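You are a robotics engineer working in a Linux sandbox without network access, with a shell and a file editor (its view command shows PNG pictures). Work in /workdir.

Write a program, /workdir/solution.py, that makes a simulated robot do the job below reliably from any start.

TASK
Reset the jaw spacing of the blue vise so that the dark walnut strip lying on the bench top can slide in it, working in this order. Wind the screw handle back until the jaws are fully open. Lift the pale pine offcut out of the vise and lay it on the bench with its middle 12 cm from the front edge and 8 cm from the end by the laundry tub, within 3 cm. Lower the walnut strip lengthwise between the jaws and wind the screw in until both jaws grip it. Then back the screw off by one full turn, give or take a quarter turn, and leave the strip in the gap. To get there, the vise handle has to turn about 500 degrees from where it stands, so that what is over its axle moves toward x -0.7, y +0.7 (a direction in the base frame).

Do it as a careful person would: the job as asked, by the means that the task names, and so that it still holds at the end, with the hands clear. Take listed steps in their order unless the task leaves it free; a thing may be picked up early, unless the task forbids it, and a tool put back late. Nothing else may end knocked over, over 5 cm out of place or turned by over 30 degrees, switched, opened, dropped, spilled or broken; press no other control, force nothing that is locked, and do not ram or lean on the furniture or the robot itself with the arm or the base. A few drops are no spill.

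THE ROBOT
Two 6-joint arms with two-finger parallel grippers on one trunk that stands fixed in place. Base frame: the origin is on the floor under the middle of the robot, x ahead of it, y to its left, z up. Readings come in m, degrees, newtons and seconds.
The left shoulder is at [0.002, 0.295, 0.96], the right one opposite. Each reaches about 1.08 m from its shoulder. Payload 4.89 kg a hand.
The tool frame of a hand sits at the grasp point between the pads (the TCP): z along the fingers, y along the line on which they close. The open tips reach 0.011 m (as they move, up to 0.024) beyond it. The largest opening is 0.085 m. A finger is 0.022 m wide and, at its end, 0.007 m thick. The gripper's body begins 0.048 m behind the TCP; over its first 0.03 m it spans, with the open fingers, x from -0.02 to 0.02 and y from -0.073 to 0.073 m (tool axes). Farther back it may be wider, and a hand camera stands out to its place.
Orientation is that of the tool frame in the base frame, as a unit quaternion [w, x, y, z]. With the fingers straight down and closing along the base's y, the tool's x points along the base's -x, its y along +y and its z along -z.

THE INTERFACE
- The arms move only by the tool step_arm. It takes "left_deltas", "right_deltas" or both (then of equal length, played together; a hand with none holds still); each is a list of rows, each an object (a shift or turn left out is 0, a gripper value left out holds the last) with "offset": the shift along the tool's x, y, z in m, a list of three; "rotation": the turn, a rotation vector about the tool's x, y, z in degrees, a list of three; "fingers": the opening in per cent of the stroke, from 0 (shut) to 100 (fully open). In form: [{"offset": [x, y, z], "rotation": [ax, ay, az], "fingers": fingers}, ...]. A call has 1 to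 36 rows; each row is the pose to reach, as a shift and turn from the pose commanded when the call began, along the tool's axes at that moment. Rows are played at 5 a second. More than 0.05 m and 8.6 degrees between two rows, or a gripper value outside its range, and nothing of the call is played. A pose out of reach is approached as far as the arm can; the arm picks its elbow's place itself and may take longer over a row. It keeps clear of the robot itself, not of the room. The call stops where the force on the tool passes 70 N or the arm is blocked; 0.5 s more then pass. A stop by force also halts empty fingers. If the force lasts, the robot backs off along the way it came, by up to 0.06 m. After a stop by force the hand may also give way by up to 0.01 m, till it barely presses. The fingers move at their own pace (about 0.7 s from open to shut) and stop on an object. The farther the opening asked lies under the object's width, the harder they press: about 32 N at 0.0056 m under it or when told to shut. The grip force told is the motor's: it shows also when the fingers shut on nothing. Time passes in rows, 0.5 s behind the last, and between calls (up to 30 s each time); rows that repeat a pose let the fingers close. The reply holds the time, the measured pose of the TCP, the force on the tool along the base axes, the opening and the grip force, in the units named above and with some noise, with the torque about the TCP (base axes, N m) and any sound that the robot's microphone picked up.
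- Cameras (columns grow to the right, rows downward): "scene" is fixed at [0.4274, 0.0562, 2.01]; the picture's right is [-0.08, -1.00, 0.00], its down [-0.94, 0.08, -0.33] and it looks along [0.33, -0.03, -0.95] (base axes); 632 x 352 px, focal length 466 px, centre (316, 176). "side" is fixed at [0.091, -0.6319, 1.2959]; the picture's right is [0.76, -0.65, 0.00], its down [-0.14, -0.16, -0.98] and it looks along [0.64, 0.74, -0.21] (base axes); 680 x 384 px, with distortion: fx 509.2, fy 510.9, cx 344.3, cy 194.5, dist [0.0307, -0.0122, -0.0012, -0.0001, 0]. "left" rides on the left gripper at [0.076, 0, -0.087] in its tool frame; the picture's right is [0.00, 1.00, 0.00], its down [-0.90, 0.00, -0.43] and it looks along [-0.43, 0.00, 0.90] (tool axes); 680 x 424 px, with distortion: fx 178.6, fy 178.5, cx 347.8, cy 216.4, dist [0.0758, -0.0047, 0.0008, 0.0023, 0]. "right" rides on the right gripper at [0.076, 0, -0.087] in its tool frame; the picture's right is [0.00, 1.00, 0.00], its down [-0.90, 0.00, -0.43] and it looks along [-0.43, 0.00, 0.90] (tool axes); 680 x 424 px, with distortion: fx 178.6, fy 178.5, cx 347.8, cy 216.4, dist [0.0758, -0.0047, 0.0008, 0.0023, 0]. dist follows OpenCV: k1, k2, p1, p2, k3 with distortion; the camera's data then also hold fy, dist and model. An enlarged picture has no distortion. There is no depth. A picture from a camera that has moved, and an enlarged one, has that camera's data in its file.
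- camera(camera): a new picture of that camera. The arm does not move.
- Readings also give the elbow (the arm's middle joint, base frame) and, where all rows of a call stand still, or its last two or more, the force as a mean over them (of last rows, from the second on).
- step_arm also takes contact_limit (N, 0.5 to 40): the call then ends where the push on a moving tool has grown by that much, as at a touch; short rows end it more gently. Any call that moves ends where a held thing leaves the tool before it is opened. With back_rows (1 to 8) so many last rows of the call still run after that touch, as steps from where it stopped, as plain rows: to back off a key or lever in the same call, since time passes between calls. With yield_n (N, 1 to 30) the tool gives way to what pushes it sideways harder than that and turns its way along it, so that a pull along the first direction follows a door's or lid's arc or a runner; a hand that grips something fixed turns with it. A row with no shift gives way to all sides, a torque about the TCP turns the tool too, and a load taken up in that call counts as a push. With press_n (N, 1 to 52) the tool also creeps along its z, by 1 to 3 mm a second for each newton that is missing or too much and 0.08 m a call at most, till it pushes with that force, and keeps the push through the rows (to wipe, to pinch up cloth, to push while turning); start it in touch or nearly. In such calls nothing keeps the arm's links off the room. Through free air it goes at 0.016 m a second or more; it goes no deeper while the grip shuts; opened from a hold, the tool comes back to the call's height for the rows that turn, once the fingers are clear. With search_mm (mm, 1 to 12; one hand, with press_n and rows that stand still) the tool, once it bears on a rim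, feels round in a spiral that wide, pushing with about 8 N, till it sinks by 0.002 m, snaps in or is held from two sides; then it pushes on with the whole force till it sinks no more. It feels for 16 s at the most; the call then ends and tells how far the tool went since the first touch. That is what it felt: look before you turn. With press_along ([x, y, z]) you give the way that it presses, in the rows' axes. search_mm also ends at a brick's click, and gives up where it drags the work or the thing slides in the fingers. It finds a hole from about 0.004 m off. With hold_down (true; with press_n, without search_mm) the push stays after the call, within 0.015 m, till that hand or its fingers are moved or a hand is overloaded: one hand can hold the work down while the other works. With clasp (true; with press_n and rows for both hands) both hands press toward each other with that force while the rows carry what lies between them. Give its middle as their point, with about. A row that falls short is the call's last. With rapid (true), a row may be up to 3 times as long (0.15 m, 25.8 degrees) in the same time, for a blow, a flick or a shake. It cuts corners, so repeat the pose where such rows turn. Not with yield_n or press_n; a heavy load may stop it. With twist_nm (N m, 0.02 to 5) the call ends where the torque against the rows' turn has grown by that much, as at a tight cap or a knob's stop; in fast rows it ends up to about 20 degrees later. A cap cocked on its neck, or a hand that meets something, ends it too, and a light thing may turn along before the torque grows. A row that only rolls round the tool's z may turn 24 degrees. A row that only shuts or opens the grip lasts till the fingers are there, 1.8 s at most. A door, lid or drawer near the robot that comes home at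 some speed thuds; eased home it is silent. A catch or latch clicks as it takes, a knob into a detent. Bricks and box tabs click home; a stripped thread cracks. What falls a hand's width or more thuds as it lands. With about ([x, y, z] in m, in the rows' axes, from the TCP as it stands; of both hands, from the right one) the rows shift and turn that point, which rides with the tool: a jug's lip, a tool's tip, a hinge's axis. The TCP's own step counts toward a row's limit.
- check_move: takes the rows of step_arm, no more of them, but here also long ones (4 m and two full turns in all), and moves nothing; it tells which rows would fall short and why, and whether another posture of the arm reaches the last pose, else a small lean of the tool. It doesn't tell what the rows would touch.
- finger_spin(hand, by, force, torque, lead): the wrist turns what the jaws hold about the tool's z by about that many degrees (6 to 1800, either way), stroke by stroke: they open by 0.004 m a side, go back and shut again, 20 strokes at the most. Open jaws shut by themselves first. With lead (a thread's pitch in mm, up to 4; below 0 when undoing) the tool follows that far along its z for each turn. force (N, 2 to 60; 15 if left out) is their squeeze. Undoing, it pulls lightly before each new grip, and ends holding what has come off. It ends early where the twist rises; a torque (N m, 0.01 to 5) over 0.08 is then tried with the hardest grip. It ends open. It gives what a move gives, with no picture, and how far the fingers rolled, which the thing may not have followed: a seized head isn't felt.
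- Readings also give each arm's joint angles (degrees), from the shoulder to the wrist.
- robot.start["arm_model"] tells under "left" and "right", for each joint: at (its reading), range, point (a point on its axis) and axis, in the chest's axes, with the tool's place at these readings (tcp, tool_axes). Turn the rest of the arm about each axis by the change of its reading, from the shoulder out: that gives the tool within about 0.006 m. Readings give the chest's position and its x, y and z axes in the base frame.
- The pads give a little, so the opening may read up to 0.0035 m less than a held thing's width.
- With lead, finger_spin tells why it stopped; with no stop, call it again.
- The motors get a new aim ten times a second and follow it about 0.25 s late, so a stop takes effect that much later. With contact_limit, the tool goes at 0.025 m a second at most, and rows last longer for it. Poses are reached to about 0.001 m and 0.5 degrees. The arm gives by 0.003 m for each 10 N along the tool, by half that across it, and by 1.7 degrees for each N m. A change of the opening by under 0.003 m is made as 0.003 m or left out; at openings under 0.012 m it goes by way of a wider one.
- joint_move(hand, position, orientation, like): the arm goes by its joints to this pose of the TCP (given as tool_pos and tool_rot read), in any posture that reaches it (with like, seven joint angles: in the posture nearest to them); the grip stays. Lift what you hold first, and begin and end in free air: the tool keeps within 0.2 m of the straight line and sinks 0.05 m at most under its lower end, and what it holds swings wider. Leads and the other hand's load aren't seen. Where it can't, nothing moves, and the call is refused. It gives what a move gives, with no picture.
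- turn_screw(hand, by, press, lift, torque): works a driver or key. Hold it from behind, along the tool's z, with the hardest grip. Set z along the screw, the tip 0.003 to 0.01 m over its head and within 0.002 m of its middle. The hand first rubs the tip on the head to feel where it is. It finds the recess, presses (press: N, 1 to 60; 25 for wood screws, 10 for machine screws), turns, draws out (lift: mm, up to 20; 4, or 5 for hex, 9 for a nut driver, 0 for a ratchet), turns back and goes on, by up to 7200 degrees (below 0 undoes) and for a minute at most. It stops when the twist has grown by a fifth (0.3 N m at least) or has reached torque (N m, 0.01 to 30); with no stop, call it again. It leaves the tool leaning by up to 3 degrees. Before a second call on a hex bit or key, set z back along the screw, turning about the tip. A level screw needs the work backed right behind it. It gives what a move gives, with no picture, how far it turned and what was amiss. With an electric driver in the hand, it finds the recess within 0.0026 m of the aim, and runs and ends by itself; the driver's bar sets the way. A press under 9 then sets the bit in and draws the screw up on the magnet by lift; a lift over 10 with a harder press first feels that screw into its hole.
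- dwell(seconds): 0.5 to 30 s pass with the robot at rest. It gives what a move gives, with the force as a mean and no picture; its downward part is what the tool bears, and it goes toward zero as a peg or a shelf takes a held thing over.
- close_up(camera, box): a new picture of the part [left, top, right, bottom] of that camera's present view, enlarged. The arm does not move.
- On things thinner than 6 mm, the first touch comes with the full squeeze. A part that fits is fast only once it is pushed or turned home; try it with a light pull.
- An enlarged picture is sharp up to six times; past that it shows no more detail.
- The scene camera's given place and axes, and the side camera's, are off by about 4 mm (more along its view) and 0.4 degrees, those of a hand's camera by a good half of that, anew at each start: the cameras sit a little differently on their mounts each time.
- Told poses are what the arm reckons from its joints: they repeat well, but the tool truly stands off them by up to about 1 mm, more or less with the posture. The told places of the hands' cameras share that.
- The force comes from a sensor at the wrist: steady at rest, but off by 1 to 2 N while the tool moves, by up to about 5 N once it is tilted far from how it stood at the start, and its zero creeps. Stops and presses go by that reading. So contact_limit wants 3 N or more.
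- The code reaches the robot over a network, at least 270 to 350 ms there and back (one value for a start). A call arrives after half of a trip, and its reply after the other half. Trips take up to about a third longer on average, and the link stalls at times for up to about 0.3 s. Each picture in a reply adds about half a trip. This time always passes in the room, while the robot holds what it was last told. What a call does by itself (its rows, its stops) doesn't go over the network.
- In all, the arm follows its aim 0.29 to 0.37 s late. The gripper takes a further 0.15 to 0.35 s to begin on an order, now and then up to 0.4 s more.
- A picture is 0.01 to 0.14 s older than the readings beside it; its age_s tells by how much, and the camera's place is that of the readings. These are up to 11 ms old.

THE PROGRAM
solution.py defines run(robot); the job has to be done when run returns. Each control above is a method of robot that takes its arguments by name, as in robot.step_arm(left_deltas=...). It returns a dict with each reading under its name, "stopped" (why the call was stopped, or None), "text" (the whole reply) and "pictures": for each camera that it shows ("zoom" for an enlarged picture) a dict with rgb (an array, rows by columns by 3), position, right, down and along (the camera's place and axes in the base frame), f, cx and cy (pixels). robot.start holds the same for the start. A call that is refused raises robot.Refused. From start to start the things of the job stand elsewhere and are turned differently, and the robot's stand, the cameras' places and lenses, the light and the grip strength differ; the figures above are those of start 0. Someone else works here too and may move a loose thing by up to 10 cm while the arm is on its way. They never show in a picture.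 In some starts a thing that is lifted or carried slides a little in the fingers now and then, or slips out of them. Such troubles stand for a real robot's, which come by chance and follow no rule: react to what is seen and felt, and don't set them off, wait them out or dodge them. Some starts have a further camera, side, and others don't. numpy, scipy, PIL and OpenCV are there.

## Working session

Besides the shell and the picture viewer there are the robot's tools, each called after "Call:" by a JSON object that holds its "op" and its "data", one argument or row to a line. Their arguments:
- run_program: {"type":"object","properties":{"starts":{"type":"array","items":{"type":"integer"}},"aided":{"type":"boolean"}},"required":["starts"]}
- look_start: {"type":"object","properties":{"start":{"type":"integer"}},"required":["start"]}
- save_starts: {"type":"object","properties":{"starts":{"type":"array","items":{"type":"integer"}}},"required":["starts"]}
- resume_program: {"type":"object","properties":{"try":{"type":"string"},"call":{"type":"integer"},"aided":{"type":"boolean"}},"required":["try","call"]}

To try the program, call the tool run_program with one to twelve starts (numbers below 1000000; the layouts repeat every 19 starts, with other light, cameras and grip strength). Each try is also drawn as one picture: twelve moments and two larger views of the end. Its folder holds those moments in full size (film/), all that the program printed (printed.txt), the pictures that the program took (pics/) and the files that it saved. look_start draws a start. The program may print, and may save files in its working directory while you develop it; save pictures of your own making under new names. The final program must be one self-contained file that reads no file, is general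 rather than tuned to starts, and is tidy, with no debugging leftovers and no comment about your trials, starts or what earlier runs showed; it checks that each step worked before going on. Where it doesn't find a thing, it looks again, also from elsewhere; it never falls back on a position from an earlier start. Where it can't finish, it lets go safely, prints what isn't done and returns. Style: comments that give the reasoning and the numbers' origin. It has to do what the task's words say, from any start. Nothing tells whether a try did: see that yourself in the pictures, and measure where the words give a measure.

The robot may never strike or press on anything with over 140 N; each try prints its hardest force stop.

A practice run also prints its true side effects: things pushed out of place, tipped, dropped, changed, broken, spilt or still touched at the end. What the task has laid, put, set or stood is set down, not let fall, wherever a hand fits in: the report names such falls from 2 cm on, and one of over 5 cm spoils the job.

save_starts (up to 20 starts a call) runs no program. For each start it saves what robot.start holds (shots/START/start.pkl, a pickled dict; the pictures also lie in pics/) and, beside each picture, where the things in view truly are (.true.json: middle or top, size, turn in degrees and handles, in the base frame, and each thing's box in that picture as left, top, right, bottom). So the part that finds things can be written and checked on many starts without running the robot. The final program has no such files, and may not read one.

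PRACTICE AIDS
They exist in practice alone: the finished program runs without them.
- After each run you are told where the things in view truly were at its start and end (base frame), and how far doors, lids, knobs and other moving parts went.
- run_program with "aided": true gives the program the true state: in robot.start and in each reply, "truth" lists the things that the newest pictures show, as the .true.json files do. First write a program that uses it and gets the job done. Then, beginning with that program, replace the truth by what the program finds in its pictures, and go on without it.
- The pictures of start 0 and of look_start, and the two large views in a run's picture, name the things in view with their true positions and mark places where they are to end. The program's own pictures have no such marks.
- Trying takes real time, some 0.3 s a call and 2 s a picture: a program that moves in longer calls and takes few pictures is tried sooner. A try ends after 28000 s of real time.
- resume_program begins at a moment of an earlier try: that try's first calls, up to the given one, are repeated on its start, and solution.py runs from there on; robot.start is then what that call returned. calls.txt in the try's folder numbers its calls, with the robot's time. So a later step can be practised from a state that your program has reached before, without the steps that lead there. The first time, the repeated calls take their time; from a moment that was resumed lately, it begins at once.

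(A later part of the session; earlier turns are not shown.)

```bash
cd /workdir; cat src/30_vision.py
```

```text
# ---------------------------------------------------------------- pictures

def ramp(x, zero, one):
    return np.clip((x - zero) / (one - zero), 0, 1)


class Camera:
    """What is learned about one camera: its colour cast, and how it truly sits on its mount
    (a shift and a rotation vector in its own axes, which are right, down and along)."""

    def __init__(self, shift_error, turn_error):
        self.slack = np.repeat([shift_error, turn_error], 3)
        self.mount, self.cast = np.zeros(6), 0.0


class View:
    """One picture, with its camera's place."""

    def __init__(self, picture, camera, arm=None):
        self.camera = camera
        self.rgb = picture['rgb'].astype(np.float32)
        self.told = np.eye(4)
        self.told[:3] = np.transpose([picture[key] for key in ('right', 'down', 'along', 'position')])
        self.focal = np.array([picture['f'], picture.get('fy', picture['f'])])
        self.centre = np.array([picture['cx'], picture['cy']]) - 0.5        # counted from pixel centres
        self.lens = np.array(picture.get('dist', np.zeros(5)), float)
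        logs = np.log(cv2.GaussianBlur(self.rgb, (0, 0), 0.7) + 8)          # the 8 tames the grain in the dark
        self.red, self.yellow, self.light = logs[..., 0] - logs[..., 1], logs[..., 1] - logs[..., 2], logs[..., 1]
        self.free = np.ones(self.light.shape, np.float32)                   # 0 where the camera's own hand is
        if arm is not None:
            for corners in hand_hulls(arm.width):
                outline = cv2.convexHull(self.project(apply(arm.pose, corners), self.told).astype(np.int32))
                cv2.fillConvexPoly(self.free, outline, 0)

    @property
    def pose(self):
        return self.told @ shift(self.camera.mount[:3]) @ turn(self.camera.mount[3:])

    def project(self, points, pose=None):
        pose = self.pose if pose is None else pose
        local = (points - pose[:3, 3]) @ pose[:3, :3]
        depth = np.maximum(local[..., 2], 1e-3)
        x, y = local[..., 0] / depth, local[..., 1] / depth
        k1, k2, p1, p2, k3 = self.lens
        r2 = np.minimum(x * x + y * y, 8)       # far outside the picture the polynomial would fold back
        scale = 1 + r2 * (k1 + r2 * (k2 + r2 * k3)) + 2 * np.clip(p1 * y + p2 * x, -0.05, 0.05)
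        return np.clip(np.stack([x * scale + p2 * r2, y * scale + p1 * r2], -1), -20, 20) * self.focal + self.centre

    def on_plane(self, pixels, height):
        """The points at these heights that the pixels show."""
        matrix = np.array([[self.focal[0], 0, self.centre[0]], [0, self.focal[1], self.centre[1]], [0, 0, 1]])
        flat = cv2.undistortPoints(np.asarray(pixels, float)[:, None], matrix, self.lens)[:, 0]
        pose = self.pose
        rays = np.c_[flat, np.ones(len(flat))] @ pose[:3, :3].T
        return pose[:3, 3] + rays * ((height - pose[2, 3]) / np.minimum(rays[:, 2], -0.05))[:, None]

    @staticmethod
    def sample(image, pixels):
        """The image's values at a two-dimensional array of pixels; 0 outside it."""
        return cv2.remap(image, pixels.astype(np.float32), None, cv2.INTER_LINEAR)

    def hue(self):
        """Tells the three woods apart in light, shade and gloss alike: the bench has red and yellow
        as 0.72 to 1 and so reads 0, walnut reads about +0.12 and pine -0.09."""
        return self.red - 0.72 * self.yellow - self.camera.cast

    def colour(self, name):
        """How much each pixel has that colour, from 0 to 1."""
        if name == 'blue':
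            share = ramp(-self.red - self.yellow, 0.12, 0.45)
        elif name == 'black':
            share = ramp(self.light, 4.7, 4.3) * ramp(np.abs(self.red + self.yellow), 0.35, 0.15)
        elif name == 'pine':
            share = ramp(self.hue(), -0.02, -0.07) * ramp(self.yellow, 0.15, 0.25)
        elif name == 'walnut':      # red and orange paint lie beyond it
            share = (ramp(self.hue(), 0.03, 0.09) * ramp(self.hue(), 0.35, 0.25)
                     * ramp(self.yellow, 0.05, 0.12) * ramp(self.yellow, 0.65, 0.55))
        else:                       # any wood
            share = ramp(self.yellow, 0.16, 0.28) * ramp(self.yellow, 0.7, 0.6) * ramp(self.hue(), 0.35, 0.25)
        return share.astype(np.float32)

    def votes(self, name):
        """+1 where a pixel has the colour and -1 where it hasn't. The hand says nothing, and the vise
        little about other things, since they may go on behind it."""
        against = 1 - 0.8 * self.colour('blue') * (name != 'blue')
        return ((1 + against) * self.colour(name) - against) * self.free

    def cover(self, votes, poses, solid):
        """For each of many poses, the sum of the votes of all pixels that the solid would cover."""
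        pose = self.pose
        eye = np.einsum('nji,nj->ni', poses[:, :3, :3], pose[:3, 3] - poses[:, :3, 3])
        rays = eye[:, None] - solid.skin
        pixels = np.maximum((rays * solid.patches).sum(-1), 0) / (rays ** 2).sum(-1) ** 1.5 * self.focal.prod()
        return (pixels * self.sample(votes, self.project(apply(poses, solid.skin), pose))).sum(1)

    def marks(self, parts, screens, reach):
        """Looks for the outline of the parts, within reach of where they should be.

        Parts and screens are (pose, solid); screens only hide. Points on the parts' edges count where
        one side shows one of the colours and the other doesn't. Across each of them the picture is
        searched for the sharpest step at which that colour ends the right way round. Returns each
        point's part, its place in the part, the direction across, how far along that direction the step
        lies (pixels), and a weight.
        """
        eye = self.pose[:3, 3]
        part = np.concatenate([np.full(len(solid.edge), i) for i, (_, solid) in enumerate(parts)])
        local = np.concatenate([solid.edge for _, solid in parts])
        points = np.concatenate([apply(pose, solid.edge) for pose, solid in parts])
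        along = np.concatenate([solid.tangent @ pose[:3, :3].T for pose, solid in parts])
        aside = np.cross(along, unit(points - eye))
        far = np.linalg.norm(points - eye, axis=1)
        sides = [first_hit(eye, points + s * 1e-4 * aside, list(parts) + list(screens)) for s in (-1, 1)]
        seen = (np.minimum(sides[0][0], sides[1][0]) > far - 0.003) & (np.linalg.norm(aside, axis=1) > 0.3)
        pixel = self.project(points)
        tangent = unit(self.project(points + 1e-4 * along) - pixel + 1e-9)
        across = tangent[:, ::-1] * [1, -1]
        across *= np.sign(((self.project(points + 1e-4 * aside) - pixel) * across).sum(1))[:, None]
        seen &= self.sample(self.free, pixel[:, None] + across[:, None] * [[-2], [0], [2]]).min(1) > 0.9
        found = []
        for name in sorted({solid.colour for _, solid in parts} - {None}):
            inner = (sides[0][1] == name).astype(int) - (sides[1][1] == name)
            use = np.flatnonzero(seen & (inner != 0))
            seen[use] = False
            if len(use):
                outward = across[use] * inner[use, None]
                span = np.clip(reach * self.focal[0] / far[use], 1.5, 25)
                step, weight = self.steps(name, pixel[use], outward, span)
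                found.append((part[use], local[use], outward, (outward * pixel[use]).sum(1) + step, weight))
        if not found:
            return part[:0], local[:0], across[:0], far[:0], far[:0]
        return [np.concatenate(column) for column in zip(*found)]

    def steps(self, name, pixel, outward, span):
        offsets = np.arange(-np.ceil(span.max()) - 2, np.ceil(span.max()) + 2.1, 0.5)
        line = pixel[:, None] + offsets[:, None] * outward[:, None]
        beside = outward[:, None, ::-1] * [1, -1]
        rgb, colour = (np.mean([self.sample(image, line + k * beside) for k in (-1, 0, 1)], axis=0)
                       for image in (self.rgb, self.colour(name)))
        slope = np.linalg.norm(rgb[:, 5:-3] - rgb[:, 3:-5], axis=-1)
        ending = ramp(colour[:, :-8] - colour[:, 8:], 0, 0.5) * self.sample(self.free, line)[:, 8:]
        offsets = offsets[4:-4]
        left, middle, right = slope[:, :-2], slope[:, 1:-1], slope[:, 2:]
        peak = (middle >= left) & (middle > right)
        # Sharpness counts little past 15 grey levels a pixel, or any highlight would outshine the outline.
        strength = peak * ending[:, 1:-1] * middle / (middle + 15)
        best = np.argmax(strength * np.exp(-0.7 * (offsets[1:-1] / span[:, None]) ** 2)
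                         * (np.abs(offsets[1:-1]) <= span[:, None]), axis=1)
        left, middle, right, strength = (a[np.arange(len(best)), best] for a in (left, middle, right, strength))
        vertex = 0.25 * (left - right) / np.minimum(left + right - 2 * middle, -1e-6)
        step = offsets[1:-1][best] + np.clip(vertex, -0.25, 0.25)
        return step, ramp(strength, 0.05, 0.3) * (np.abs(step) <= span + 0.25)


def first_hit(eye, points, parts):
    """How far the rays from eye through the points go before they meet a part, and its colour."""
    rays = unit(points - eye)
    depth, colour = np.full(len(rays), np.inf), np.full(len(rays), None)
    for pose, solid in parts:
        normals = solid.planes[:, :3] @ pose[:3, :3].T
        height = normals @ (eye - pose[:3, 3]) + solid.planes[:, 3]
        rate = rays @ normals.T
        meet = -height / np.where(np.abs(rate) < 1e-12, 1e-12, rate)
        enter = np.where(rate < 0, meet, 0).max(1)
        nearer = (enter < np.where(rate >= 0, meet, np.inf).min(1)) & (enter < depth)
        depth[nearer], colour[nearer] = enter[nearer], solid.colour
    return depth, colour


def search(score, seeds, spread, rounds=12):
    """The parameters with the highest score: the best tenth of a crowd is scattered anew, ever less."""
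    random = np.random.default_rng(0)
    crowd = np.asarray(seeds, float)
    for k in range(rounds):
        elite = crowd[np.argsort(-score(crowd))[:60]]
        crowd = np.repeat(elite, 10, axis=0)
        crowd[1:] += random.normal(size=crowd[1:].shape) * np.multiply(spread, 0.8 ** k)
    scores = score(crowd)
    return crowd[np.argmax(scores)], scores.max()


def fit(views, model, slack, reaches, screens=(), cameras=()):
    """Moves a model until its outline lies on the pictures' edges.

    model(x) gives the parts for the corrections x, and slack is how large these are likely to be.
    The mounts of the cameras given are corrected as well. Returns x, its remaining doubt, and the
    share of the outline that was found within a pixel and a half.
    """
    count = len(slack)
    slack = np.concatenate([slack] + [camera.slack for camera in cameras])
    x = np.concatenate([np.zeros(count)] + [camera.mount for camera in cameras])

    def misses(x):
        for i, camera in enumerate(cameras):
            camera.mount = x[count + 6 * i:count + 6 * i + 6]
        poses = np.array([pose for pose, _ in model(x[:count])])
        return np.concatenate([(view.project(apply(poses[part], local[:, None])[:, 0]) * across).sum(1) - step
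                               for view, (part, local, across, step, _) in zip(views, marks)])

    for reach in reaches:
        marks = [view.marks(model(x[:count]), screens, reach) for view in views]
        found = np.concatenate([mark[4] for mark in marks])
        # Neighbouring marks share their errors, so a picture counts as 40 independent ones at most.
        weight = np.concatenate([mark[4] * 40 / max(len(mark[4]), 40) for mark in marks])
        for scale in np.array([4, 2, 1, 1]) * max(0.6, reach / 0.004):      # pixels; larger misses fade out
            miss = misses(x)
            slope = np.transpose([misses(x + 0.01 * step) - miss for step in np.diag(slack)]) / 0.01
            trust = weight / (1 + (miss / scale) ** 2) ** 2
            normal = slope.T @ (slope * trust[:, None]) + np.eye(len(x))
            x = x - slack * np.linalg.solve(normal, slope.T @ (trust * miss) + x / slack)
        agreed = (np.abs(misses(x)) < 1.5) & (found > 0.3)
    return x[:count], (slack * np.sqrt(np.diag(np.linalg.inv(normal))))[:count], agreed.sum() / max(len(agreed), 20)
```

```bash
cd /workdir; cat src/40_crank.py src/50_plan.py
```

```text
# ---------------------------------------------------------------- the crank

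class Crank:
    """The right hand at the vise's handle.

    The knob is fast on its bar and would roll out of a hand that only circles. So the hand rolls
    along with it and closes along the knob's path: one pad pushes, and a small error in the
    circle only lets the knob creep across the pads. At the wrist's end the hand takes a new grip.
    """
    OPEN = 0.045            # 14 mm of room on each side of the 17 mm knob
    DEPTH = 0.010           # TCP past the knob's end: the tips then stay 10 mm off the bar
    ROLL_END = 166          # the last joint ends at 175 degrees
    ARC = 64                # a call's turn; in a longer one the running force swings far enough to stop it
    STOP_FORCE = 12         # the screw runs at about 6 N

    def __init__(self, arm, vise):
        self.arm, self.vise, self.flip = arm, vise, 0

    def pose(self, angle, back=0.0):
        vise = self.vise
        out = vise.gap + (angle - vise.angle) / 360 * vise.PITCH + vise.KNOB_END - self.DEPTH + back
        return vise.frame @ turn(Y, -angle) @ shift(vise.CRANK, -out, 0) @ turn(X, -90) @ turn(Z, self.flip)

    def room(self, way):
        """How far the wrist can follow the knob in that direction (+1 opens, -1 shuts)."""
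        roll = self.arm.solve(self.pose(self.vise.angle)[None])[1][0]
        return self.ROLL_END + way * self.arm.sense * roll if abs(roll) < self.ROLL_END + 3 else 0

    def choose_grip(self, way):
        rooms = []
        for self.flip in (0, 180):
            rooms.append(self.room(way))
        self.flip = 180 * int(np.argmax(rooms))

    def follow(self):
        """The gripped knob is where the pads are."""
        x, _, z = self.vise.local(self.arm.pose)[:3, 3]
        self.vise.turned_to(self.vise.angle + wrap(np.degrees(np.arctan2(z, x)) - self.vise.angle))

    def holding(self):
        return 0.013 < self.arm.width < 0.022

    def take(self, way, boxes):
        self.choose_grip(way)
        at_knob = self.pose(self.vise.angle)
        if not self.arm.travel(self.pose(self.vise.angle, back=0.06), boxes, self.OPEN):
            raise Trouble('the right hand has no clear way to the handle')
        if self.arm.play(self.arm.line(self.arm.pose, at_knob, 0.005), contact_limit=4):
            return False
        self.arm.fingers(0)
        return self.holding()

    def regrip(self, way):
        arm, before = self.arm, self.flip
        arm.fingers(self.OPEN)
        here = self.pose(self.vise.angle)
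        arm.play([here])
        self.choose_grip(way)
        if self.flip != before:
            # Half a turn toward the middle of the joint's range, in rows that only roll.
            arm.play([arm.pose @ turn(Z, -arm.sense * np.sign(arm.roll) * 179 * k / 8) for k in range(1, 9)])
            arm.play([self.pose(self.vise.angle)])
        arm.fingers(0)

    def release(self):
        self.arm.fingers(self.OPEN)
        self.arm.play(self.arm.line(self.arm.pose, self.arm.pose @ shift(0, 0, -0.07)))

    def arc(self, by, row=8, **options):
        start = self.vise.angle
        count = int(np.ceil(abs(by) / row))
        stop = self.arm.play([self.pose(start + by * k / count) for k in range(1, count + 1)], loaded=True, **options)
        self.follow()
        return stop

    def blocked(self, way):
        """Lead the knob by 7 degrees, which the arm's give turns into about 17 N, or 1 N m.

        A free screw follows to within 3 degrees; at a stop it stays, and is now hand-tight.
        """
        before = self.vise.angle
        self.arc(7 * way, row=1.5)
        stuck = self.holding() and way * (self.vise.angle - before) < 2
        self.arm.play([self.pose(self.vise.angle)], loaded=True)
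        return stuck

    def wind(self, goal):
        """Turn the gripped knob to the angle goal. Returns 'there', 'blocked' or 'lost'."""
        way = np.sign(goal - self.vise.angle)
        for _ in range(60):
            left = way * (goal - self.vise.angle)
            if not self.holding():
                return 'lost'
            if left < 5:
                return 'there'
            if self.room(way) < 25:
                self.regrip(way)
                continue
            # 8 degrees of the wrist's range are kept for trying a stop.
            if self.arc(way * min(left, self.ARC, self.room(way) - 8), contact_limit=self.STOP_FORCE):
                if self.holding() and self.blocked(way):
                    return 'blocked'
        return 'lost'


# ---------------------------------------------------------------- planning for the left hand

class Planner:
    """Finds grips and ways for the wood.

    The jaws hide the middle of a block in the vise, so there it is held by one end. The bench lies
    at the edge of the arm's reach, so the hand has to lean outward; it leans along the block, which
    keeps the pads flat on its sides.

    margin is asked for on top of the least room and reach. A plan made with a margin still holds
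    without it when the next look shows things a little differently.
    """
    SIDE_ROOM = 0.012       # between each open pad and the wood
    TIGHT = 0.002           # least room at a grip, where all places are freshly measured
    LOOSE = 0.018           # least room under way

    def __init__(self, arm, vise, blocks, margin):
        self.arm, self.vise, self.blocks, self.margin = arm, vise, blocks, margin

    def boxes(self, without=None):
        """Everything solid, the bench first."""
        others = [block.box() for block in self.blocks if block is not without and block.pose is not None]
        return self.vise.boxes() + self.vise.clutter + others

    def opening(self, block):
        return min(block.size[1] + 2 * self.SIDE_ROOM, STROKE)

    def room(self, poses, block, opening):
        """The hand's room at each pose, less the margin. The bench top is left out of that as long as
        the hand is clear of it, since the fingertips come near it at every grip."""
        bench, *rest = self.boxes(block)
        poses = np.asarray(poses)
        room = np.full(len(poses), -1.0)
        able = self.arm.solve(poses)[0] >= REACH_SPARE + self.margin
        able[able] = self.arm.clearance(poses[able], [bench], opening) >= min(self.margin, 0) + 0.002
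        room[able] = self.arm.clearance(poses[able], rest, opening) - self.margin
        return room

    def load_room(self, poses, block, held):
        points = apply(np.asarray(poses) @ held, block.outline())
        return np.min([box_distance(points, *box).min(1) for box in self.boxes(block)], axis=0)

    def passable(self, way, block, opening, room):
        return self.room(way, block, opening).min() >= room and self.arm.steady(way)

    @staticmethod
    def holds(block):
        """The tool poses in the block's frame that are worth trying, and how good each is by itself.

        A hold nearer the middle has less to bear against the block's weight, and an upright hand has
        more lean left to make up for a slip.
        """
        length, _, height = block.size
        # The TCP stays 29 mm or more over the block's foot, so that the tips miss what it lies on.
        level = max(height / 2 - 0.022, 0.029 - height / 2)
        insets = (0.014, 0.02, 0.028, 0.036, 0.055, 0.075, 0.1, 0.125, 0.15)
        hands = [(leaning(lean, ahead), lean) for lean in range(10, 66, 5) for ahead in (False, True)]
        spots = [(turn(Z, end) @ shift(inset - length / 2, 0, level), min(inset, length - inset))
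                 for end in (0, 180) for inset in insets]
        poses = [spot @ hand for spot, _ in spots for hand, _ in hands]
        worth = [0.3 * min(inset, 0.036) + 0.02 * inset - 2e-5 * lean for _, inset in spots for _, lean in hands]
        return np.array(poses), np.array(worth)

    def ease(self, tools, block, opening):
        """How well the hand fits at each pose: room and spare reach, up to what is ample."""
        room = self.room(tools, block, opening)
        ease = np.minimum(room, 0.01) + 0.3 * np.minimum(self.arm.solve(tools)[0], 0.03)
        return np.where(room >= self.TIGHT, ease, -np.inf)

    def over(self, grip):
        """The pose from which a grip is looked at and gone to."""
        return self.arm.in_reach(shift(0, 0, 0.07) @ grip @ shift(0, 0, -0.03))

    def near(self, grip):
        """The last pose on the way to a grip at which the tips are still above the wood."""
        return self.arm.in_reach(shift(0, 0, 0.045) @ grip @ shift(0, 0, -0.005))

    def can_descend(self, block, grip):
        way = self.arm.line(self.over(grip), self.near(grip)) + self.arm.line(self.near(grip), grip, 0.008)
        return self.passable([self.over(grip)] + way, block, self.opening(block), self.TIGHT)

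    def raised(self, tool, rise):
        """The way straight up, bent toward the shoulder where the reach runs out."""
        return [self.arm.in_reach(p) for p in self.arm.line(tool, shift(0, 0, rise) @ tool, 0.015)]

    def carry(self, block, tool, held, goal):
        """The way that takes a block, held at the pose held in the tool frame, from the tool pose to
        straight over its goal, as low as is clear: (way up, way across), or None."""
        arm, width = self.arm, block.size[1]
        end = goal @ np.linalg.inv(held)
        if self.room([end], block, self.opening(block))[0] < self.TIGHT:        # room to let go
            return None
        # The block goes down straight from where it is clear of whatever stands beside its goal.
        shaft = np.array([shift(0, 0, rise) @ end for rise in np.arange(0.005, 0.22, 0.01)])
        hand, load = self.room(shaft, block, width), self.load_room(shaft, block, held)
        clear = (np.minimum(hand, load) >= self.LOOSE + 0.002) & (np.arange(len(shaft)) >= 3)
        top = np.argmax(clear)
        if not clear[top] or min(hand[:top].min(), load[:top].min()) < 0 or not arm.steady(shaft[:top + 1]):
            return None
        above = shaft[top]
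        for height in np.arange(above[2, 3], above[2, 3] + 0.18, 0.015):
            up = self.raised(tool, max(height - tool[2, 3], 0))
            down = self.raised(above, max(up[-1][2, 3] - above[2, 3], 0))[::-1]
            across = [arm.in_reach(p) for p in arm.line(up[-1], down[0])] + down[1:] + [above]
            # The way up starts in touch, so it only must not go deeper into anything.
            start = min(self.load_room([tool], block, held)[0], 0) - 0.002
            if (self.passable(up + across, block, width, min(self.room([tool], block, width)[0], 0))
                    and self.load_room(up, block, held).min() >= start
                    and min(self.room(across, block, width).min(),
                            self.load_room(across, block, held).min()) >= self.LOOSE):
                return up, across
        return None

    def delivery(self, block, tool, held, goals):
        """The first goal that the held block can be taken to, either end first, and the way there."""
        for goal in goals:
            for end in (goal, goal @ turn(Z, 180)):
                way = self.carry(block, tool, held, end)
                if way:
                    return end, way
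        return None

    def transfer(self, block, pose, goals):
        """The best grip that takes the block from pose to one of the goals, and that goal; or None."""
        holds, worth = self.holds(block)
        opening = self.opening(block)
        worth = worth + self.ease(pose @ holds, block, opening)
        holds, worth = holds[worth > -1], worth[worth > -1]
        if not len(holds):
            return None
        ends = [goal @ turn(Z, half) for goal in goals for half in (0, 180)]
        table = np.array([worth + self.ease(end @ holds, block, opening) for end in ends])
        table -= 0.001 * (np.arange(len(ends)) // 2)[:, None]       # goals come in the order of preference
        rolls = np.array([self.arm.solve(p @ holds)[1] for p in [pose] + ends])
        table[np.abs(rolls[1:] - rolls[0]) > 180] = -np.inf         # the last joint's end lies between
        for best in np.argsort(-table, axis=None)[:24]:
            i, j = np.unravel_index(best, table.shape)
            grip = pose @ holds[j]
            if (table[i, j] > -1 and self.can_descend(block, grip)
                    and self.carry(block, grip, np.linalg.inv(holds[j]), ends[i])):
                return grip, ends[i]
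        return None

    def lying(self, block, x, y, angle):
        """The block's pose on the bench at a place and heading in the vise's frame."""
        return self.vise.frame @ shift(x, y, self.vise.BENCH + block.size[2] / 2) @ turn(Z, angle)

    def has_room(self, block, pose, room):
        """Whether the block could lie there: on the bench and that far from everything else."""
        points = apply(pose, block.outline())
        x, y, _ = apply(np.linalg.inv(self.vise.frame), points).T
        if x.min() < self.vise.end - 0.02 or y.min() < self.vise.front - 0.02:      # an end may stand over
            return False
        return all(box_distance(points, *box).min() >= room for box in self.boxes(block)[1:])

    def waysides(self, block, pose):
        """Free places on the bench, those nearest to a pose first."""
        local = self.vise.local(pose)
        steps = np.arange(-0.18, 0.181, 0.03)
        moves = sorted(itertools.product(steps, steps, range(-75, 91, 15)),
                       key=lambda m: np.hypot(m[0], m[1]) + abs(m[2]) * 0.001)
        for dx, dy, twist in moves:
            place = self.lying(block, local[0, 3] + dx, local[1, 3] + dy, heading(local) + twist)
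            if self.has_room(block, place, 0.02):
                yield place

    def relay(self, block, pose, goals):
        """Where no one grip suits both ends: a grip, and a wayside at which to change it; or None."""
        if self.ease(pose @ self.holds(block)[0], block, self.opening(block)).max() < -1:
            return None
        # The block comes to lie at the wayside only about as meant, hence the wider margin.
        later = Planner(self.arm, self.vise, self.blocks, self.margin + 0.004)
        useful = (place for place in self.waysides(block, pose) if later.transfer(block, place, goals))
        for place in itertools.islice(useful, 40):
            found = self.transfer(block, pose, [place])
            if found:
                return found
        return None

    def swing(self, block, pose, goals):
        """For a block that lies across the arm's line too far out for any grip: the least turn that
        brings it in reach. The shut fingertips press on one end and draw it in, while the other end
        stays about where it is. Returns the tool's poses, or None."""
        length, _, height = block.size
        options = []
        for end, way_round in itertools.product((0, 180), (1, -1)):
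            frame = pose @ turn(Z, end)                     # its +x end is the one that is moved
            pivot = frame @ shift(-0.55 * length, 0, 0)     # friction at the tips puts it past the end
            spot = apply(frame, [[length / 2 - 0.02, 0, height / 2]])
            swings = [pivot @ turn(Z, way_round * by) @ np.linalg.inv(pivot) for by in np.arange(0, 80, 2.5)]
            free = list(itertools.takewhile(lambda s: self.has_room(block, s @ frame, 0.004), swings[3:]))
            options += [(count, swings, spot) for count in range(7, len(free) + 2, 2)]
        for onward in (self.transfer, self.relay):
            for count, swings, spot in sorted(options, key=lambda option: option[0]):
                way = self.pressing(block, apply(np.array(swings[:count]), spot)[:, 0])
                # Tried 5 degrees short, since the turn only comes out about as meant.
                if way and onward(block, swings[count - 3] @ pose, goals):
                    return way
        return None

    def pressing(self, block, path):
        """Tool poses, all turned alike, that keep the shut tips on a path of points; or None."""
        out = path[0] - self.arm.base
        for lean, skew, ahead in itertools.product(range(30, 66, 5), (-10, -20, 0, 10), (True, False)):
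            # What touches is the tips' lower edge: 24 mm past the TCP and half a finger's width aside.
            hand = (turn(Z, np.degrees(np.arctan2(out[1], out[0])) + skew) @ leaning(lean, ahead)
                    @ shift(0.011 if ahead else -0.011, 0, -0.024))
            way = [shift(point) @ hand for point in path]
            if self.passable(way, block, 0, self.TIGHT) and self.passable(
                    [self.over(way[0]), way[0], way[-1], self.over(way[-1])], block, 0, self.TIGHT):
                return way
        return None
```

```bash
cd /workdir; cat src/60_job.py dev/stub.py dev/data.py dev/vis.py dev/calib.py; ls runs
```

```text
# ---------------------------------------------------------------- the job

class Job:
    def __init__(self, robot):
        self.robot = robot
        self.left, self.right = Arm(robot, 'left'), Arm(robot, 'right')
        self.home = {arm: arm.pose for arm in (self.left, self.right)}
        self.eyes = Eyes(robot, self.left, self.right)
        self.pine = Block('pine offcut', (0.22, 0.038, 0.06))
        self.walnut = Block('walnut strip', (0.2, 0.038, 0.038))
        self.vise = self.crank = self.plan = None
        self.load = None            # the block in the left hand
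        self.clamped_at = None      # the handle's angle when the jaws gripped the strip

    def view_from(self, arm, pose):
        """A picture from a tool pose in the vise's frame, or None if the hand can't get there."""
        if arm.travel(arm.in_reach(self.vise.frame @ pose), self.plan.boxes(), STROKE):
            return self.eyes.look(arm)
        return None

    def survey(self):
        eyes = self.eyes
        self.vise = eyes.find_vise()
        self.crank = Crank(self.right, self.vise)
        self.wary, self.bold, self.plan = (Planner(self.left, self.vise, [self.pine, self.walnut], margin)
                                           for margin in (0.003, 0.0, -0.002))
        scene = eyes.look('scene')
        for block in self.plan.blocks:
            eyes.find(block, [scene])
        front = shift(0, -0.29, 0.05) @ turn(X, -90)
        self.view_from(self.left, shift(-0.16, 0.02, 0.2) @ turn(Z, 70) @ leaning(20, False))
        self.view_from(self.right, shift(0.03, 0, 0) @ front @ turn(Z, 0))
        self.view_from(self.right, shift(0, 0, -0.02) @ front @ turn(Z, 90))
        self.view_from(self.right, shift(-0.03, 0, 0) @ front @ turn(Z, 180))
        self.view_from(self.left, shift(-0.08, -0.024, 0.17) @ leaning(30, True))
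        self.view_from(self.left, shift(-0.05, -0.024, 0.17) @ leaning(35, False))

    def wind(self, by):
        """Take the knob and turn it by that angle or until it is blocked, which is then told."""
        goal = self.vise.angle + by
        for _ in range(4):
            outcome = 'lost'
            if self.crank.take(np.sign(goal - self.vise.angle), self.plan.boxes()):
                outcome = self.crank.wind(goal)
            print('wind', outcome, self.vise.angle, self.right.width)
            self.crank.release()
            self.eyes.look(self.right)
            if outcome != 'lost':
                return outcome == 'blocked'
        raise Trouble('the right hand does not keep hold of the handle')

    def open_vise(self):
        self.wind(1500)
        self.view_from(self.right, shift(0, -0.29, 0.03) @ turn(X, -90) @ turn(Z, 90))

    def locate(self, block):
        if not self.eyes.find(block, [self.eyes.look(self.left), self.eyes.look('scene')]):
            raise Trouble(f'the {block.name} is nowhere to be seen')

    def holding(self, block):
        return abs(self.left.width - block.size[1]) < 0.006

    def arrive(self, block, tool, opening):
        """Bring the hand over a tool pose on the block, and look whether the block still lies as it
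        did. Returns the small shift that it is now seen to have, or None after a larger one."""
        before = block.pose
        if not self.left.travel(self.plan.over(tool), self.plan.boxes(), opening):
            raise Trouble(f'the left hand has no clear way to the {block.name}')
        self.locate(block)
        return self.shifted(block, before)

    @staticmethod
    def shifted(block, before):
        offset, spin = between(before, block.pose)
        print('shifted', np.round(offset, 4), np.round(spin, 1))
        return block.pose @ np.linalg.inv(before) if np.linalg.norm(offset) < 0.012 and np.linalg.norm(spin) < 5 else None

    def pick(self, block, grip):
        arm, plan = self.left, self.plan
        change = self.arrive(block, grip, plan.opening(block))
        if change is None:
            return False
        grip = change @ grip
        if not plan.can_descend(block, grip):
            return False
        arm.play(arm.line(arm.pose, plan.near(grip)))
        before = block.pose
        self.locate(block)
        change = self.shifted(block, before)
        if change is not None:
            stop = arm.play(arm.line(arm.pose, change @ grip, 0.005), contact_limit=4)
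            if not stop:
                arm.fingers(0)
                print('gripped', arm.width)
                if self.holding(block):
                    self.load = block
                    return True
        self.withdraw(block)
        return False

    def withdraw(self, block):
        arm = self.left
        arm.fingers(self.plan.opening(block))
        self.load = None
        near, over = self.plan.near(arm.pose), self.plan.over(arm.pose)
        arm.play(arm.line(arm.pose, near, 0.012) + arm.line(near, over))

    def in_hand(self, block, held):
        """The block's pose in the tool frame as the hand camera now sees it, or None if it is gone."""
        view = self.eyes.look(self.left)
        if not self.holding(block):
            print('LOST', self.left.width)
            return None
        new = self.eyes.in_hand(block, view, held)
        print('in hand', self.left.width, *[np.round(v, 4) for v in between(held, new)])
        return new

    def put(self, block, goals):
        arm, plan = self.left, self.plan
        held = np.linalg.solve(arm.pose, block.pose)
        goal, (up, _) = plan.delivery(block, arm.pose, held, goals)
        print('up', arm.play(up))
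        for _ in range(4):
            held = self.in_hand(block, held)
            if held is None:
                break
            if np.linalg.norm((arm.pose @ held - goal)[:2, 3]) > 0.003:
                found = plan.delivery(block, arm.pose, held, goals)
                if found is None:
                    raise Trouble('no delivery')
                goal, (up, across) = found
                print('across', arm.play(up + across))
                continue
            end = goal @ np.linalg.inv(held)
            stop = arm.play(arm.line(arm.pose, shift(0, 0, -0.008) @ end, 0.005), contact_limit=4)
            print('down', stop, np.round(arm.pose[:3, 3] - end[:3, 3], 4))
            held = self.in_hand(block, held)
            break
        self.withdraw(block)

    def draw_in(self, block, way):
        arm = self.left
        change = self.arrive(block, way[0], 0)
        if change is None:
            return
        way = [arm.in_reach(change @ pose) for pose in way]
        arm.play(arm.line(arm.pose, shift(0, 0, 0.015) @ way[0]))
        if arm.play(arm.line(arm.pose, shift(0, 0, -0.008) @ way[0], 0.003), contact_limit=3):
            level = shift(0, 0, arm.pose[2, 3] - way[0][2, 3])
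            arm.play([arm.pose] * 3 + [level @ pose for pose in way], press_n=6, press_along=(-arm.pose[2, :3]).tolist())
        arm.play(self.plan.raised(arm.pose, 0.07))

    def bring(self, block, goals, arrived):
        for _ in range(8):
            self.locate(block)
            if arrived():
                return
            for method, planner in itertools.product((Planner.transfer, Planner.relay, Planner.swing), (self.wary, self.bold)):
                found = method(planner, block, block.pose, goals)
                if found:
                    break
            else:
                raise Trouble(f'the {block.name} lies where the hand can not take it')
            print(block.name, method.__name__, planner.margin)
            if method is Planner.swing:
                self.draw_in(block, found)
            elif self.pick(block, found[0]):
                self.put(block, [found[1]] + goals)
        raise Trouble(f'the {block.name} did not get to its place')

    def lay_pine(self):
        vise, pine = self.vise, self.pine
        goals = [self.plan.lying(pine, vise.end + 0.08, vise.front + 0.12, 120)]
        self.bring(pine, goals, lambda: np.linalg.norm((pine.pose - goals[0])[:3, 3]) < 0.015)
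        self.view_from(self.left, shift(-0.08, -0.024, 0.15) @ leaning(35, True))

    def seat_walnut(self):
        vise, walnut = self.vise, self.walnut
        goals = [vise.frame @ shift(dx, -vise.gap / 2, vise.FLOOR + walnut.size[2] / 2) for dx in (0, -0.004, -0.008, -0.012)]
        self.bring(walnut, goals, lambda: np.linalg.norm((walnut.pose - goals[0])[:3, 3]) < 0.02)
        self.eyes.look(self.right)

    def clamp(self):
        self.wind(-1000)
        self.eyes.look(self.left)

    def back_off(self):
        self.wind(360)
        self.eyes.look(self.left)
        self.eyes.look('scene')


def run(robot):
    job = Job(robot)
    try:
        for step in (job.survey, job.open_vise, job.lay_pine, job.seat_walnut, job.clamp, job.back_off):
            job.eyes.tag = step.__name__
            step()
    except Trouble as trouble:
        print('Not done:', trouble)
    finally:
        job.eyes.dump()

import pickle
class Eyes:
    def __init__(self, robot, left, right):
        self.robot, self.arms, self.log, self.tag = robot, (left, right), [], ''
        self.T = {x['name']: x for x in robot.start['truth']}
        for n, p in robot.start['pictures'].items(): self.note(n, p, robot.start, 'start')
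    def note(self, name, p, reply, tag):
        self.log.append(dict(camera=name, tag=tag, pic={k: v for k, v in p.items() if k != 'rgb'}, sum=int(p['rgb'].astype(np.int64).sum()),
                             truth=reply.get('truth', []), poses=[a.pose for a in self.arms], widths=[a.width for a in self.arms], reply={k: v for k, v in reply.items() if k not in ('pictures', 'truth', 'text')}))
    def dump(self): pickle.dump(self.log, open('views.pkl', 'wb'))
    def look(self, arm):
        name = arm if isinstance(arm, str) else arm.side
        r = self.robot.camera(camera=name)
        self.note(name, r['pictures'][name], r, self.tag)
        return {x['name']: x for x in r.get('truth', [])}
    def find_vise(self):
        piv = np.array(self.T['vise handle']['pivot'])
        v = Vise(shift(piv) @ turn(Z, -45) @ shift(0, 0.1053, 0)); v.gap = 0.0401; v.angle = 720 - self.T['vise handle']['now']
        v.front = 0.52 - 0.5734; v.end = 0.45 - (piv[0] - piv[1]) * .7071
        return v
    def find(self, block, views):
        for v in views:
            x = v.get(block.name.split()[0] + ' offcut')
            if x:
                print('   ', block.name[:4], x['centre'], x['yaw'], x['tilt'], x.get('foot_top_z'))
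                pose = shift(x['centre']) @ turn(Z, x['yaw'])
                if block.pose is not None and pose[:3, 0] @ block.pose[:3, 0] < 0: pose = pose @ turn(Z, 180)
                block.pose = pose
                return True
        return False
    def left_t(self): return self.log[-1]['reply'].get('t')
    def in_hand(self, block, view, held):
        tool = self.arms[0].pose
        block.pose = tool @ held
        self.find(block, [view])
        x = view.get(block.name.split()[0] + ' offcut')
        if x and x['tilt']:
            # the sign of the tilt: the TCP stays at about the same level in the block
            c = [block.pose @ turn(Y, s * x['tilt']) for s in (-1, 1)]
            block.pose = min(c, key=lambda p: abs(np.linalg.solve(p, tool)[2, 3] - np.linalg.inv(held)[2, 3]))
        return np.linalg.solve(tool, block.pose)
import pickle,glob,json,numpy as np,os
from PIL import Image
def load_run(d):
    """the logged views of a run, each with its picture"""
    log=pickle.load(open(d+'/views.pkl','rb')); files={}
    for f in sorted(glob.glob(d+'/pics/*.png')):
        a=np.array(Image.open(f).convert('RGB')); files[int(a.astype(np.int64).sum())]=(f,a)
    for v in log:
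        v['file'],v['pic']['rgb']=files[v['sum']]; v['T']={x['name']:x for x in v['truth']}
    return log
import sys; sys.path.insert(0,'/workdir/dev'); from data import *
import time
np.set_printoptions(precision=4,suppress=True,linewidth=200)
def src(*names): return ''.join(open('/workdir/src/'+f).read() for f in names)
exec(src('10_things.py','20_arm.py','30_vision.py'))
class FA:
    def __init__(s,pose,width): s.pose,s.width=pose,width
def mkview(v,cams):
    n=v['camera']; k={'left':0,'right':1}.get(n)
    return View(v['pic'],cams[n],None if k is None else FA(v['poses'][k],v['widths'][k]))
def newcams(): return dict(left=Camera(0.0025,0.25),right=Camera(0.0025,0.25),scene=Camera(0.0045,0.4),side=Camera(0.0045,0.4))
def sheet(ims,cols,out='/workdir/dev/a.png'):
    H=max(i.shape[0] for i in ims);W=max(i.shape[1] for i in ims)
    m=np.zeros((H*((len(ims)+cols-1)//cols),W*cols,3),np.uint8)
    for j,i in enumerate(ims): m[(j//cols)*H:(j//cols)*H+i.shape[0],(j%cols)*W:(j%cols)*W+i.shape[1]]=i
    Image.fromarray(m).save(out)
exec(open('/workdir/dev/vis.py').read())
D=dict(fx=.076,fy0=-.025,fy1=.135,fz=-.058, bx=.04,by0=-.005,by1=.125,bz=.025,
 jx=.055,ch=.003,pl=.007,top=.078,jy=.037,jby=.085,jbz=0.0, px=.057,pz=.05,
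 ax=.033,ay0=.07,ay1=.135,az=.034, sx=.024, my=.032,mm=.043,mmz=.035,mb=.040,mz=-.022, hr=.014,hy=.085,br=.006,bl=.075,bary=.07,kr=.0085,cr=.06,ky=.126)
if os.path.exists('dev/dims.json') and 'fresh' not in sys.argv: D.update(json.load(open('dev/dims.json')))
def corners(D):
    g=type('G',(),D)
    return [(0,'blue',cuboid((-g.fx,g.fx),(g.fy0,g.fy1),(-.07,g.fz))),
     (0,'blue',cuboid((-g.bx,g.bx),(g.by0,g.by1),(g.fz-.001,g.bz))),
     (0,'blue',mirrored((g.jx-g.ch,g.pl,g.top),(g.jx-g.ch,g.jy,g.top),(g.jx,g.pl,g.top-g.ch),(g.jx,g.jy+g.ch*(g.jby-g.jy)/(g.top-g.jbz),g.top-g.ch),(g.jx,g.pl,g.jbz),(g.jx,g.jby,g.jbz))),
     (0,None,cuboid((-g.px,g.px),(0,g.pl),(g.pz,g.top))),
     (0,None,cuboid((-g.ax,g.ax),(g.ay0,g.ay1),(g.az-.008,g.az))),
     (1,None,cuboid((-g.sx,g.sx),(-g.pl,.06),(-.012,.03))),
     (1,None,cuboid((-g.px,g.px),(0,-g.pl),(g.pz,g.top))),
     (1,'blue',mirrored((g.jx-g.ch,-g.pl,g.top),(g.jx-g.ch,-g.my,g.top),(g.jx,-g.pl,g.top-g.ch),(g.jx,-g.my-g.ch*(g.mm-g.my)/(g.top-g.mmz),g.top-g.ch),(g.jx,-g.mm,g.mmz),(g.jx,-g.mb,g.mz),(g.jx,-g.pl,g.mz))),
     (2,None,rod(g.hr,(0,-.035,0),(0,-g.hy,0))),
     (2,None,rod(g.br,(-g.bl,-g.bary,0),(g.bl,-g.bary,0))),
     (2,'black',rod(g.kr,(g.cr,-g.bary-g.br,0),(g.cr,-g.ky,0)))]
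FACE=0.5734
def frames(T,now,dy=0,g0=.0484):
    piv=np.array(T['vise handle']['pivot']); u=(piv[0]-piv[1])/2**.5; u=0.75 if u>.73 else .7
    F=turn(Z,-45)@shift(u,FACE+dy,.97); M=F@shift(0,-(g0-now/360*.006),0)
    return [F,M,M@turn(Y,-(720-now))]
def blocks(v,last):
    for n in('pine offcut','walnut offcut'):
        if n in v['T']: last[n]=v['T'][n]
    return [(shift(x['centre'])@turn(Z,x['yaw']),Solid(None,cuboid(*[(-s/2,s/2) for s in x['size']]))) for x in last.values()]
data=[]
for d in sorted(glob.glob('runs/015*')):
    L=load_run(d); cams=newcams(); last={}; now=499.8; T0=L[0]['T']
    for v in L:
        if 'vise handle' in v['T']: now=v['T']['vise handle']['now']
        scr=blocks(v,last)
        if v['tag']=='start' or v['camera']=='scene' or v['widths'][0]<.05 and v['camera']=='left': continue
        if np.linalg.norm(v['pic']['position']-[.88,-.11,1.03])>.36: continue
        data.append((mkview(v,cams),T0,now,scr,v['file']))
print(len(data))
names=list(D); allc=list({id(x[0].camera):x[0].camera for x in data}.values())
def bary(solid,C):
    C=np.array(C,float); W=np.zeros((len(solid.edge),len(C)))
    for k,(p,t) in enumerate(zip(solid.edge,solid.tangent)):
        on=np.flatnonzero(np.linalg.norm(np.cross(C-p,t),axis=1)<1e-7); s=(C[on]-p)@t; a,b=on[s.argmin()],on[s.argmax()]; w=-s.min()/(s.max()-s.min()); W[k,a]=1-w; W[k,b]=w
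    return W
x0=np.array([D[n] for n in names]+[0,.0484]); slack=np.r_[np.full(len(names),.003),.001,.0003,np.concatenate([c.slack for c in allc])]
x=np.zeros(len(slack)); n=len(x0)
for it,reach in enumerate((.008,.006,.004,.003,.003,.002,.002)):
    p=x0+x[:n]; CS=corners(dict(zip(names,p))); S=[Solid(c,C) for _,c,C in CS]; Ws=[bary(s,C[2]) for s,C in zip(S,CS)]
    M=[]
    for view,T0,now,scr,f in data:
        Fr=frames(T0,now,*p[-2:]); part,local,across,step,w=view.marks([(Fr[c[0]],s) for c,s in zip(CS,S)],scr,reach)
        idx=np.array([np.argmin(np.abs(S[i].edge-l).sum(1)) for i,l in zip(part,local)]); off=np.cumsum([0]+[len(s.edge) for s in S])
        M.append((np.array([CS[i][0] for i in part]),off[part]+idx,across,step,w,part))
    def misses(x):
        p=x0+x[:n]; E=np.concatenate([W@np.array(C[2]) for W,C in zip(Ws,corners(dict(zip(names,p))))])
        for i,c in enumerate(allc): c.mount=x[n+6*i:n+6*i+6]
        return np.concatenate([(view.project(apply(np.array(frames(T0,now,*p[-2:]))[m[0]],E[m[1]][:,None])[:,0])*m[2]).sum(1)-m[3] for (view,T0,now,_,_),m in zip(data,M)])
    w=np.concatenate([m[4]*40/max(len(m[4]),40) for m in M])
    r=misses(x); J=np.transpose([misses(x+.01*s)-r for s in np.diag(slack)])/.01
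    for scale in np.array([4,2,1,1,1])*max(.6,reach/.004):
        r=misses(x); t=w/(1+(r/scale)**2)**2; N=J.T@(J*t[:,None])+np.eye(len(x)); x=x-slack*np.linalg.solve(N,J.T@(t*r)+x/slack)
    r=misses(x); print(reach,len(r),np.mean((abs(r)<1.5)&(np.concatenate([m[4] for m in M])>.3)),np.median(abs(r)))
p=x0+x[:n]; sd=slack*np.sqrt(np.diag(np.linalg.inv(N)))
print(', '.join('%s %.1f(%.1f)'%(a,b*1e3,c*1e3) for a,b,c in zip(names+['dy','g0'],p,sd)))
for c in allc: print(c.mount*[1e3,1e3,1e3,1,1,1])
json.dump(dict(zip(names,p)),open('dev/dims.json','w'))
k=0; ims=[]; seenf=set()
for (view,T0,now,scr,f),m in zip(data,M):
    rr=r[k:k+len(m[3])]; k+=len(m[3])
    if not any(s in f for s in('2/pics/003','2/pics/011','2/pics/016','2/pics/021','2/pics/089','2/pics/112','2/pics/014','2/pics/154','2/pics/070')): continue
    E=np.concatenate([W@np.array(C[2]) for W,C in zip(Ws,corners(dict(zip(names,p))))])
    q=view.project(apply(np.array(frames(T0,now,*p[-2:]))[m[0]],E[m[1]][:,None])[:,0]); c=(q.min(0)+q.max(0))/2; sc=min(600/(np.ptp(q[:,0])+20),480/(np.ptp(q[:,1])+20))
    A=np.array([[sc,0,320-sc*c[0]],[0,sc,250-sc*c[1]]]); im=cv2.warpAffine(view.rgb.astype(np.uint8),A,(640,500),flags=cv2.INTER_CUBIC)
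    for a,e,ww in zip(q@A[:,:2].T+A[:,2],rr,m[4]): cv2.circle(im,tuple(np.round(a).astype(int).tolist()),2,(255,0,0) if ww<.3 else (0,255,0) if abs(e)<1 else (255,255,0),-1)
    ims.append(im)
sheet(ims,3)
002_start0
003_start0
004_start0
005_start0
006_start0
007_start0
008_start0
009_start0
010_start0
011_start0
012_start4
013_start1
014_start1
015_start1
015_start2
015_start4
```

```bash
cd /workdir; sed -i 's/idx=np.array(\[np.argmin(np.abs(S\[i\].edge-l).sum(1)) for i,l in zip(part,local)\])/idx=np.array([np.argmin(np.abs(S[i].edge-l).sum(1)) for i,l in zip(part,local)],int)/; s/M.append((np.array(\[CS\[i\]\[0\] for i in part\])/M.append((np.array([CS[i][0] for i in part],int)/' dev/calib.py; time python3 dev/calib.py fresh
```

```text
51
0.008 15509 0.5150557740666709 0.9099160043820689
0.006 15054 0.5644347017404012 0.8096420989500359
0.004 14817 0.5762974961193223 0.7130626353549019
0.003 13904 0.5939298043728424 0.6370405689807797
0.003 14976 0.5584268162393162 0.7161527240325398
0.002 14929 0.5575055261571438 0.6911924900375652
0.002 14732 0.5630600054303557 0.6677221146821068
fx 71.1(0.2), fy0 -19.6(0.8), fy1 130.5(0.6), fz -58.6(1.0), bx 37.8(0.8), by0 -1.5(1.5), by1 124.8(2.2), bz 24.9(2.4), jx 54.9(0.3), ch 3.0(0.8), pl 7.2(0.2), top 78.8(0.4), jy 37.4(0.6), jby 84.0(2.7), jbz -0.6(2.9), px 56.9(0.9), pz 50.6(2.7), ax 34.5(0.9), ay0 69.7(1.3), ay1 135.0(3.0), az 33.4(0.9), sx 23.8(0.8), my 29.9(0.3), mm 40.6(0.7), mmz 34.4(2.5), mb 42.0(0.8), mz -26.0(0.4), hr 13.4(0.4), hy 84.2(2.4), br 5.9(0.3), bl 74.6(1.9), bary 63.9(0.6), kr 8.7(0.1), cr 60.0(0.2), ky 119.0(0.5), dy -1.1(0.2), g0 48.4(0.3)
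[-0.2527  0.3496  0.9493 -0.0219  0.0041  0.1761]
[ 0.6773  1.3403 -1.1311  0.0092  0.0538  0.0766]
[-0.5006 -0.586   6.5122 -0.0227  0.2504 -0.1472]
[ 0.8352  0.8471  0.244   0.0214  0.104  -0.0137]
[ 1.1407  0.9142  2.042  -0.0626 -0.1232  0.4585]
[ 1.1694  2.0962 -2.7694 -0.0159  0.0446  0.0709]
real	0m15.149s
user	0m15.762s
sys	0m0.514s
```

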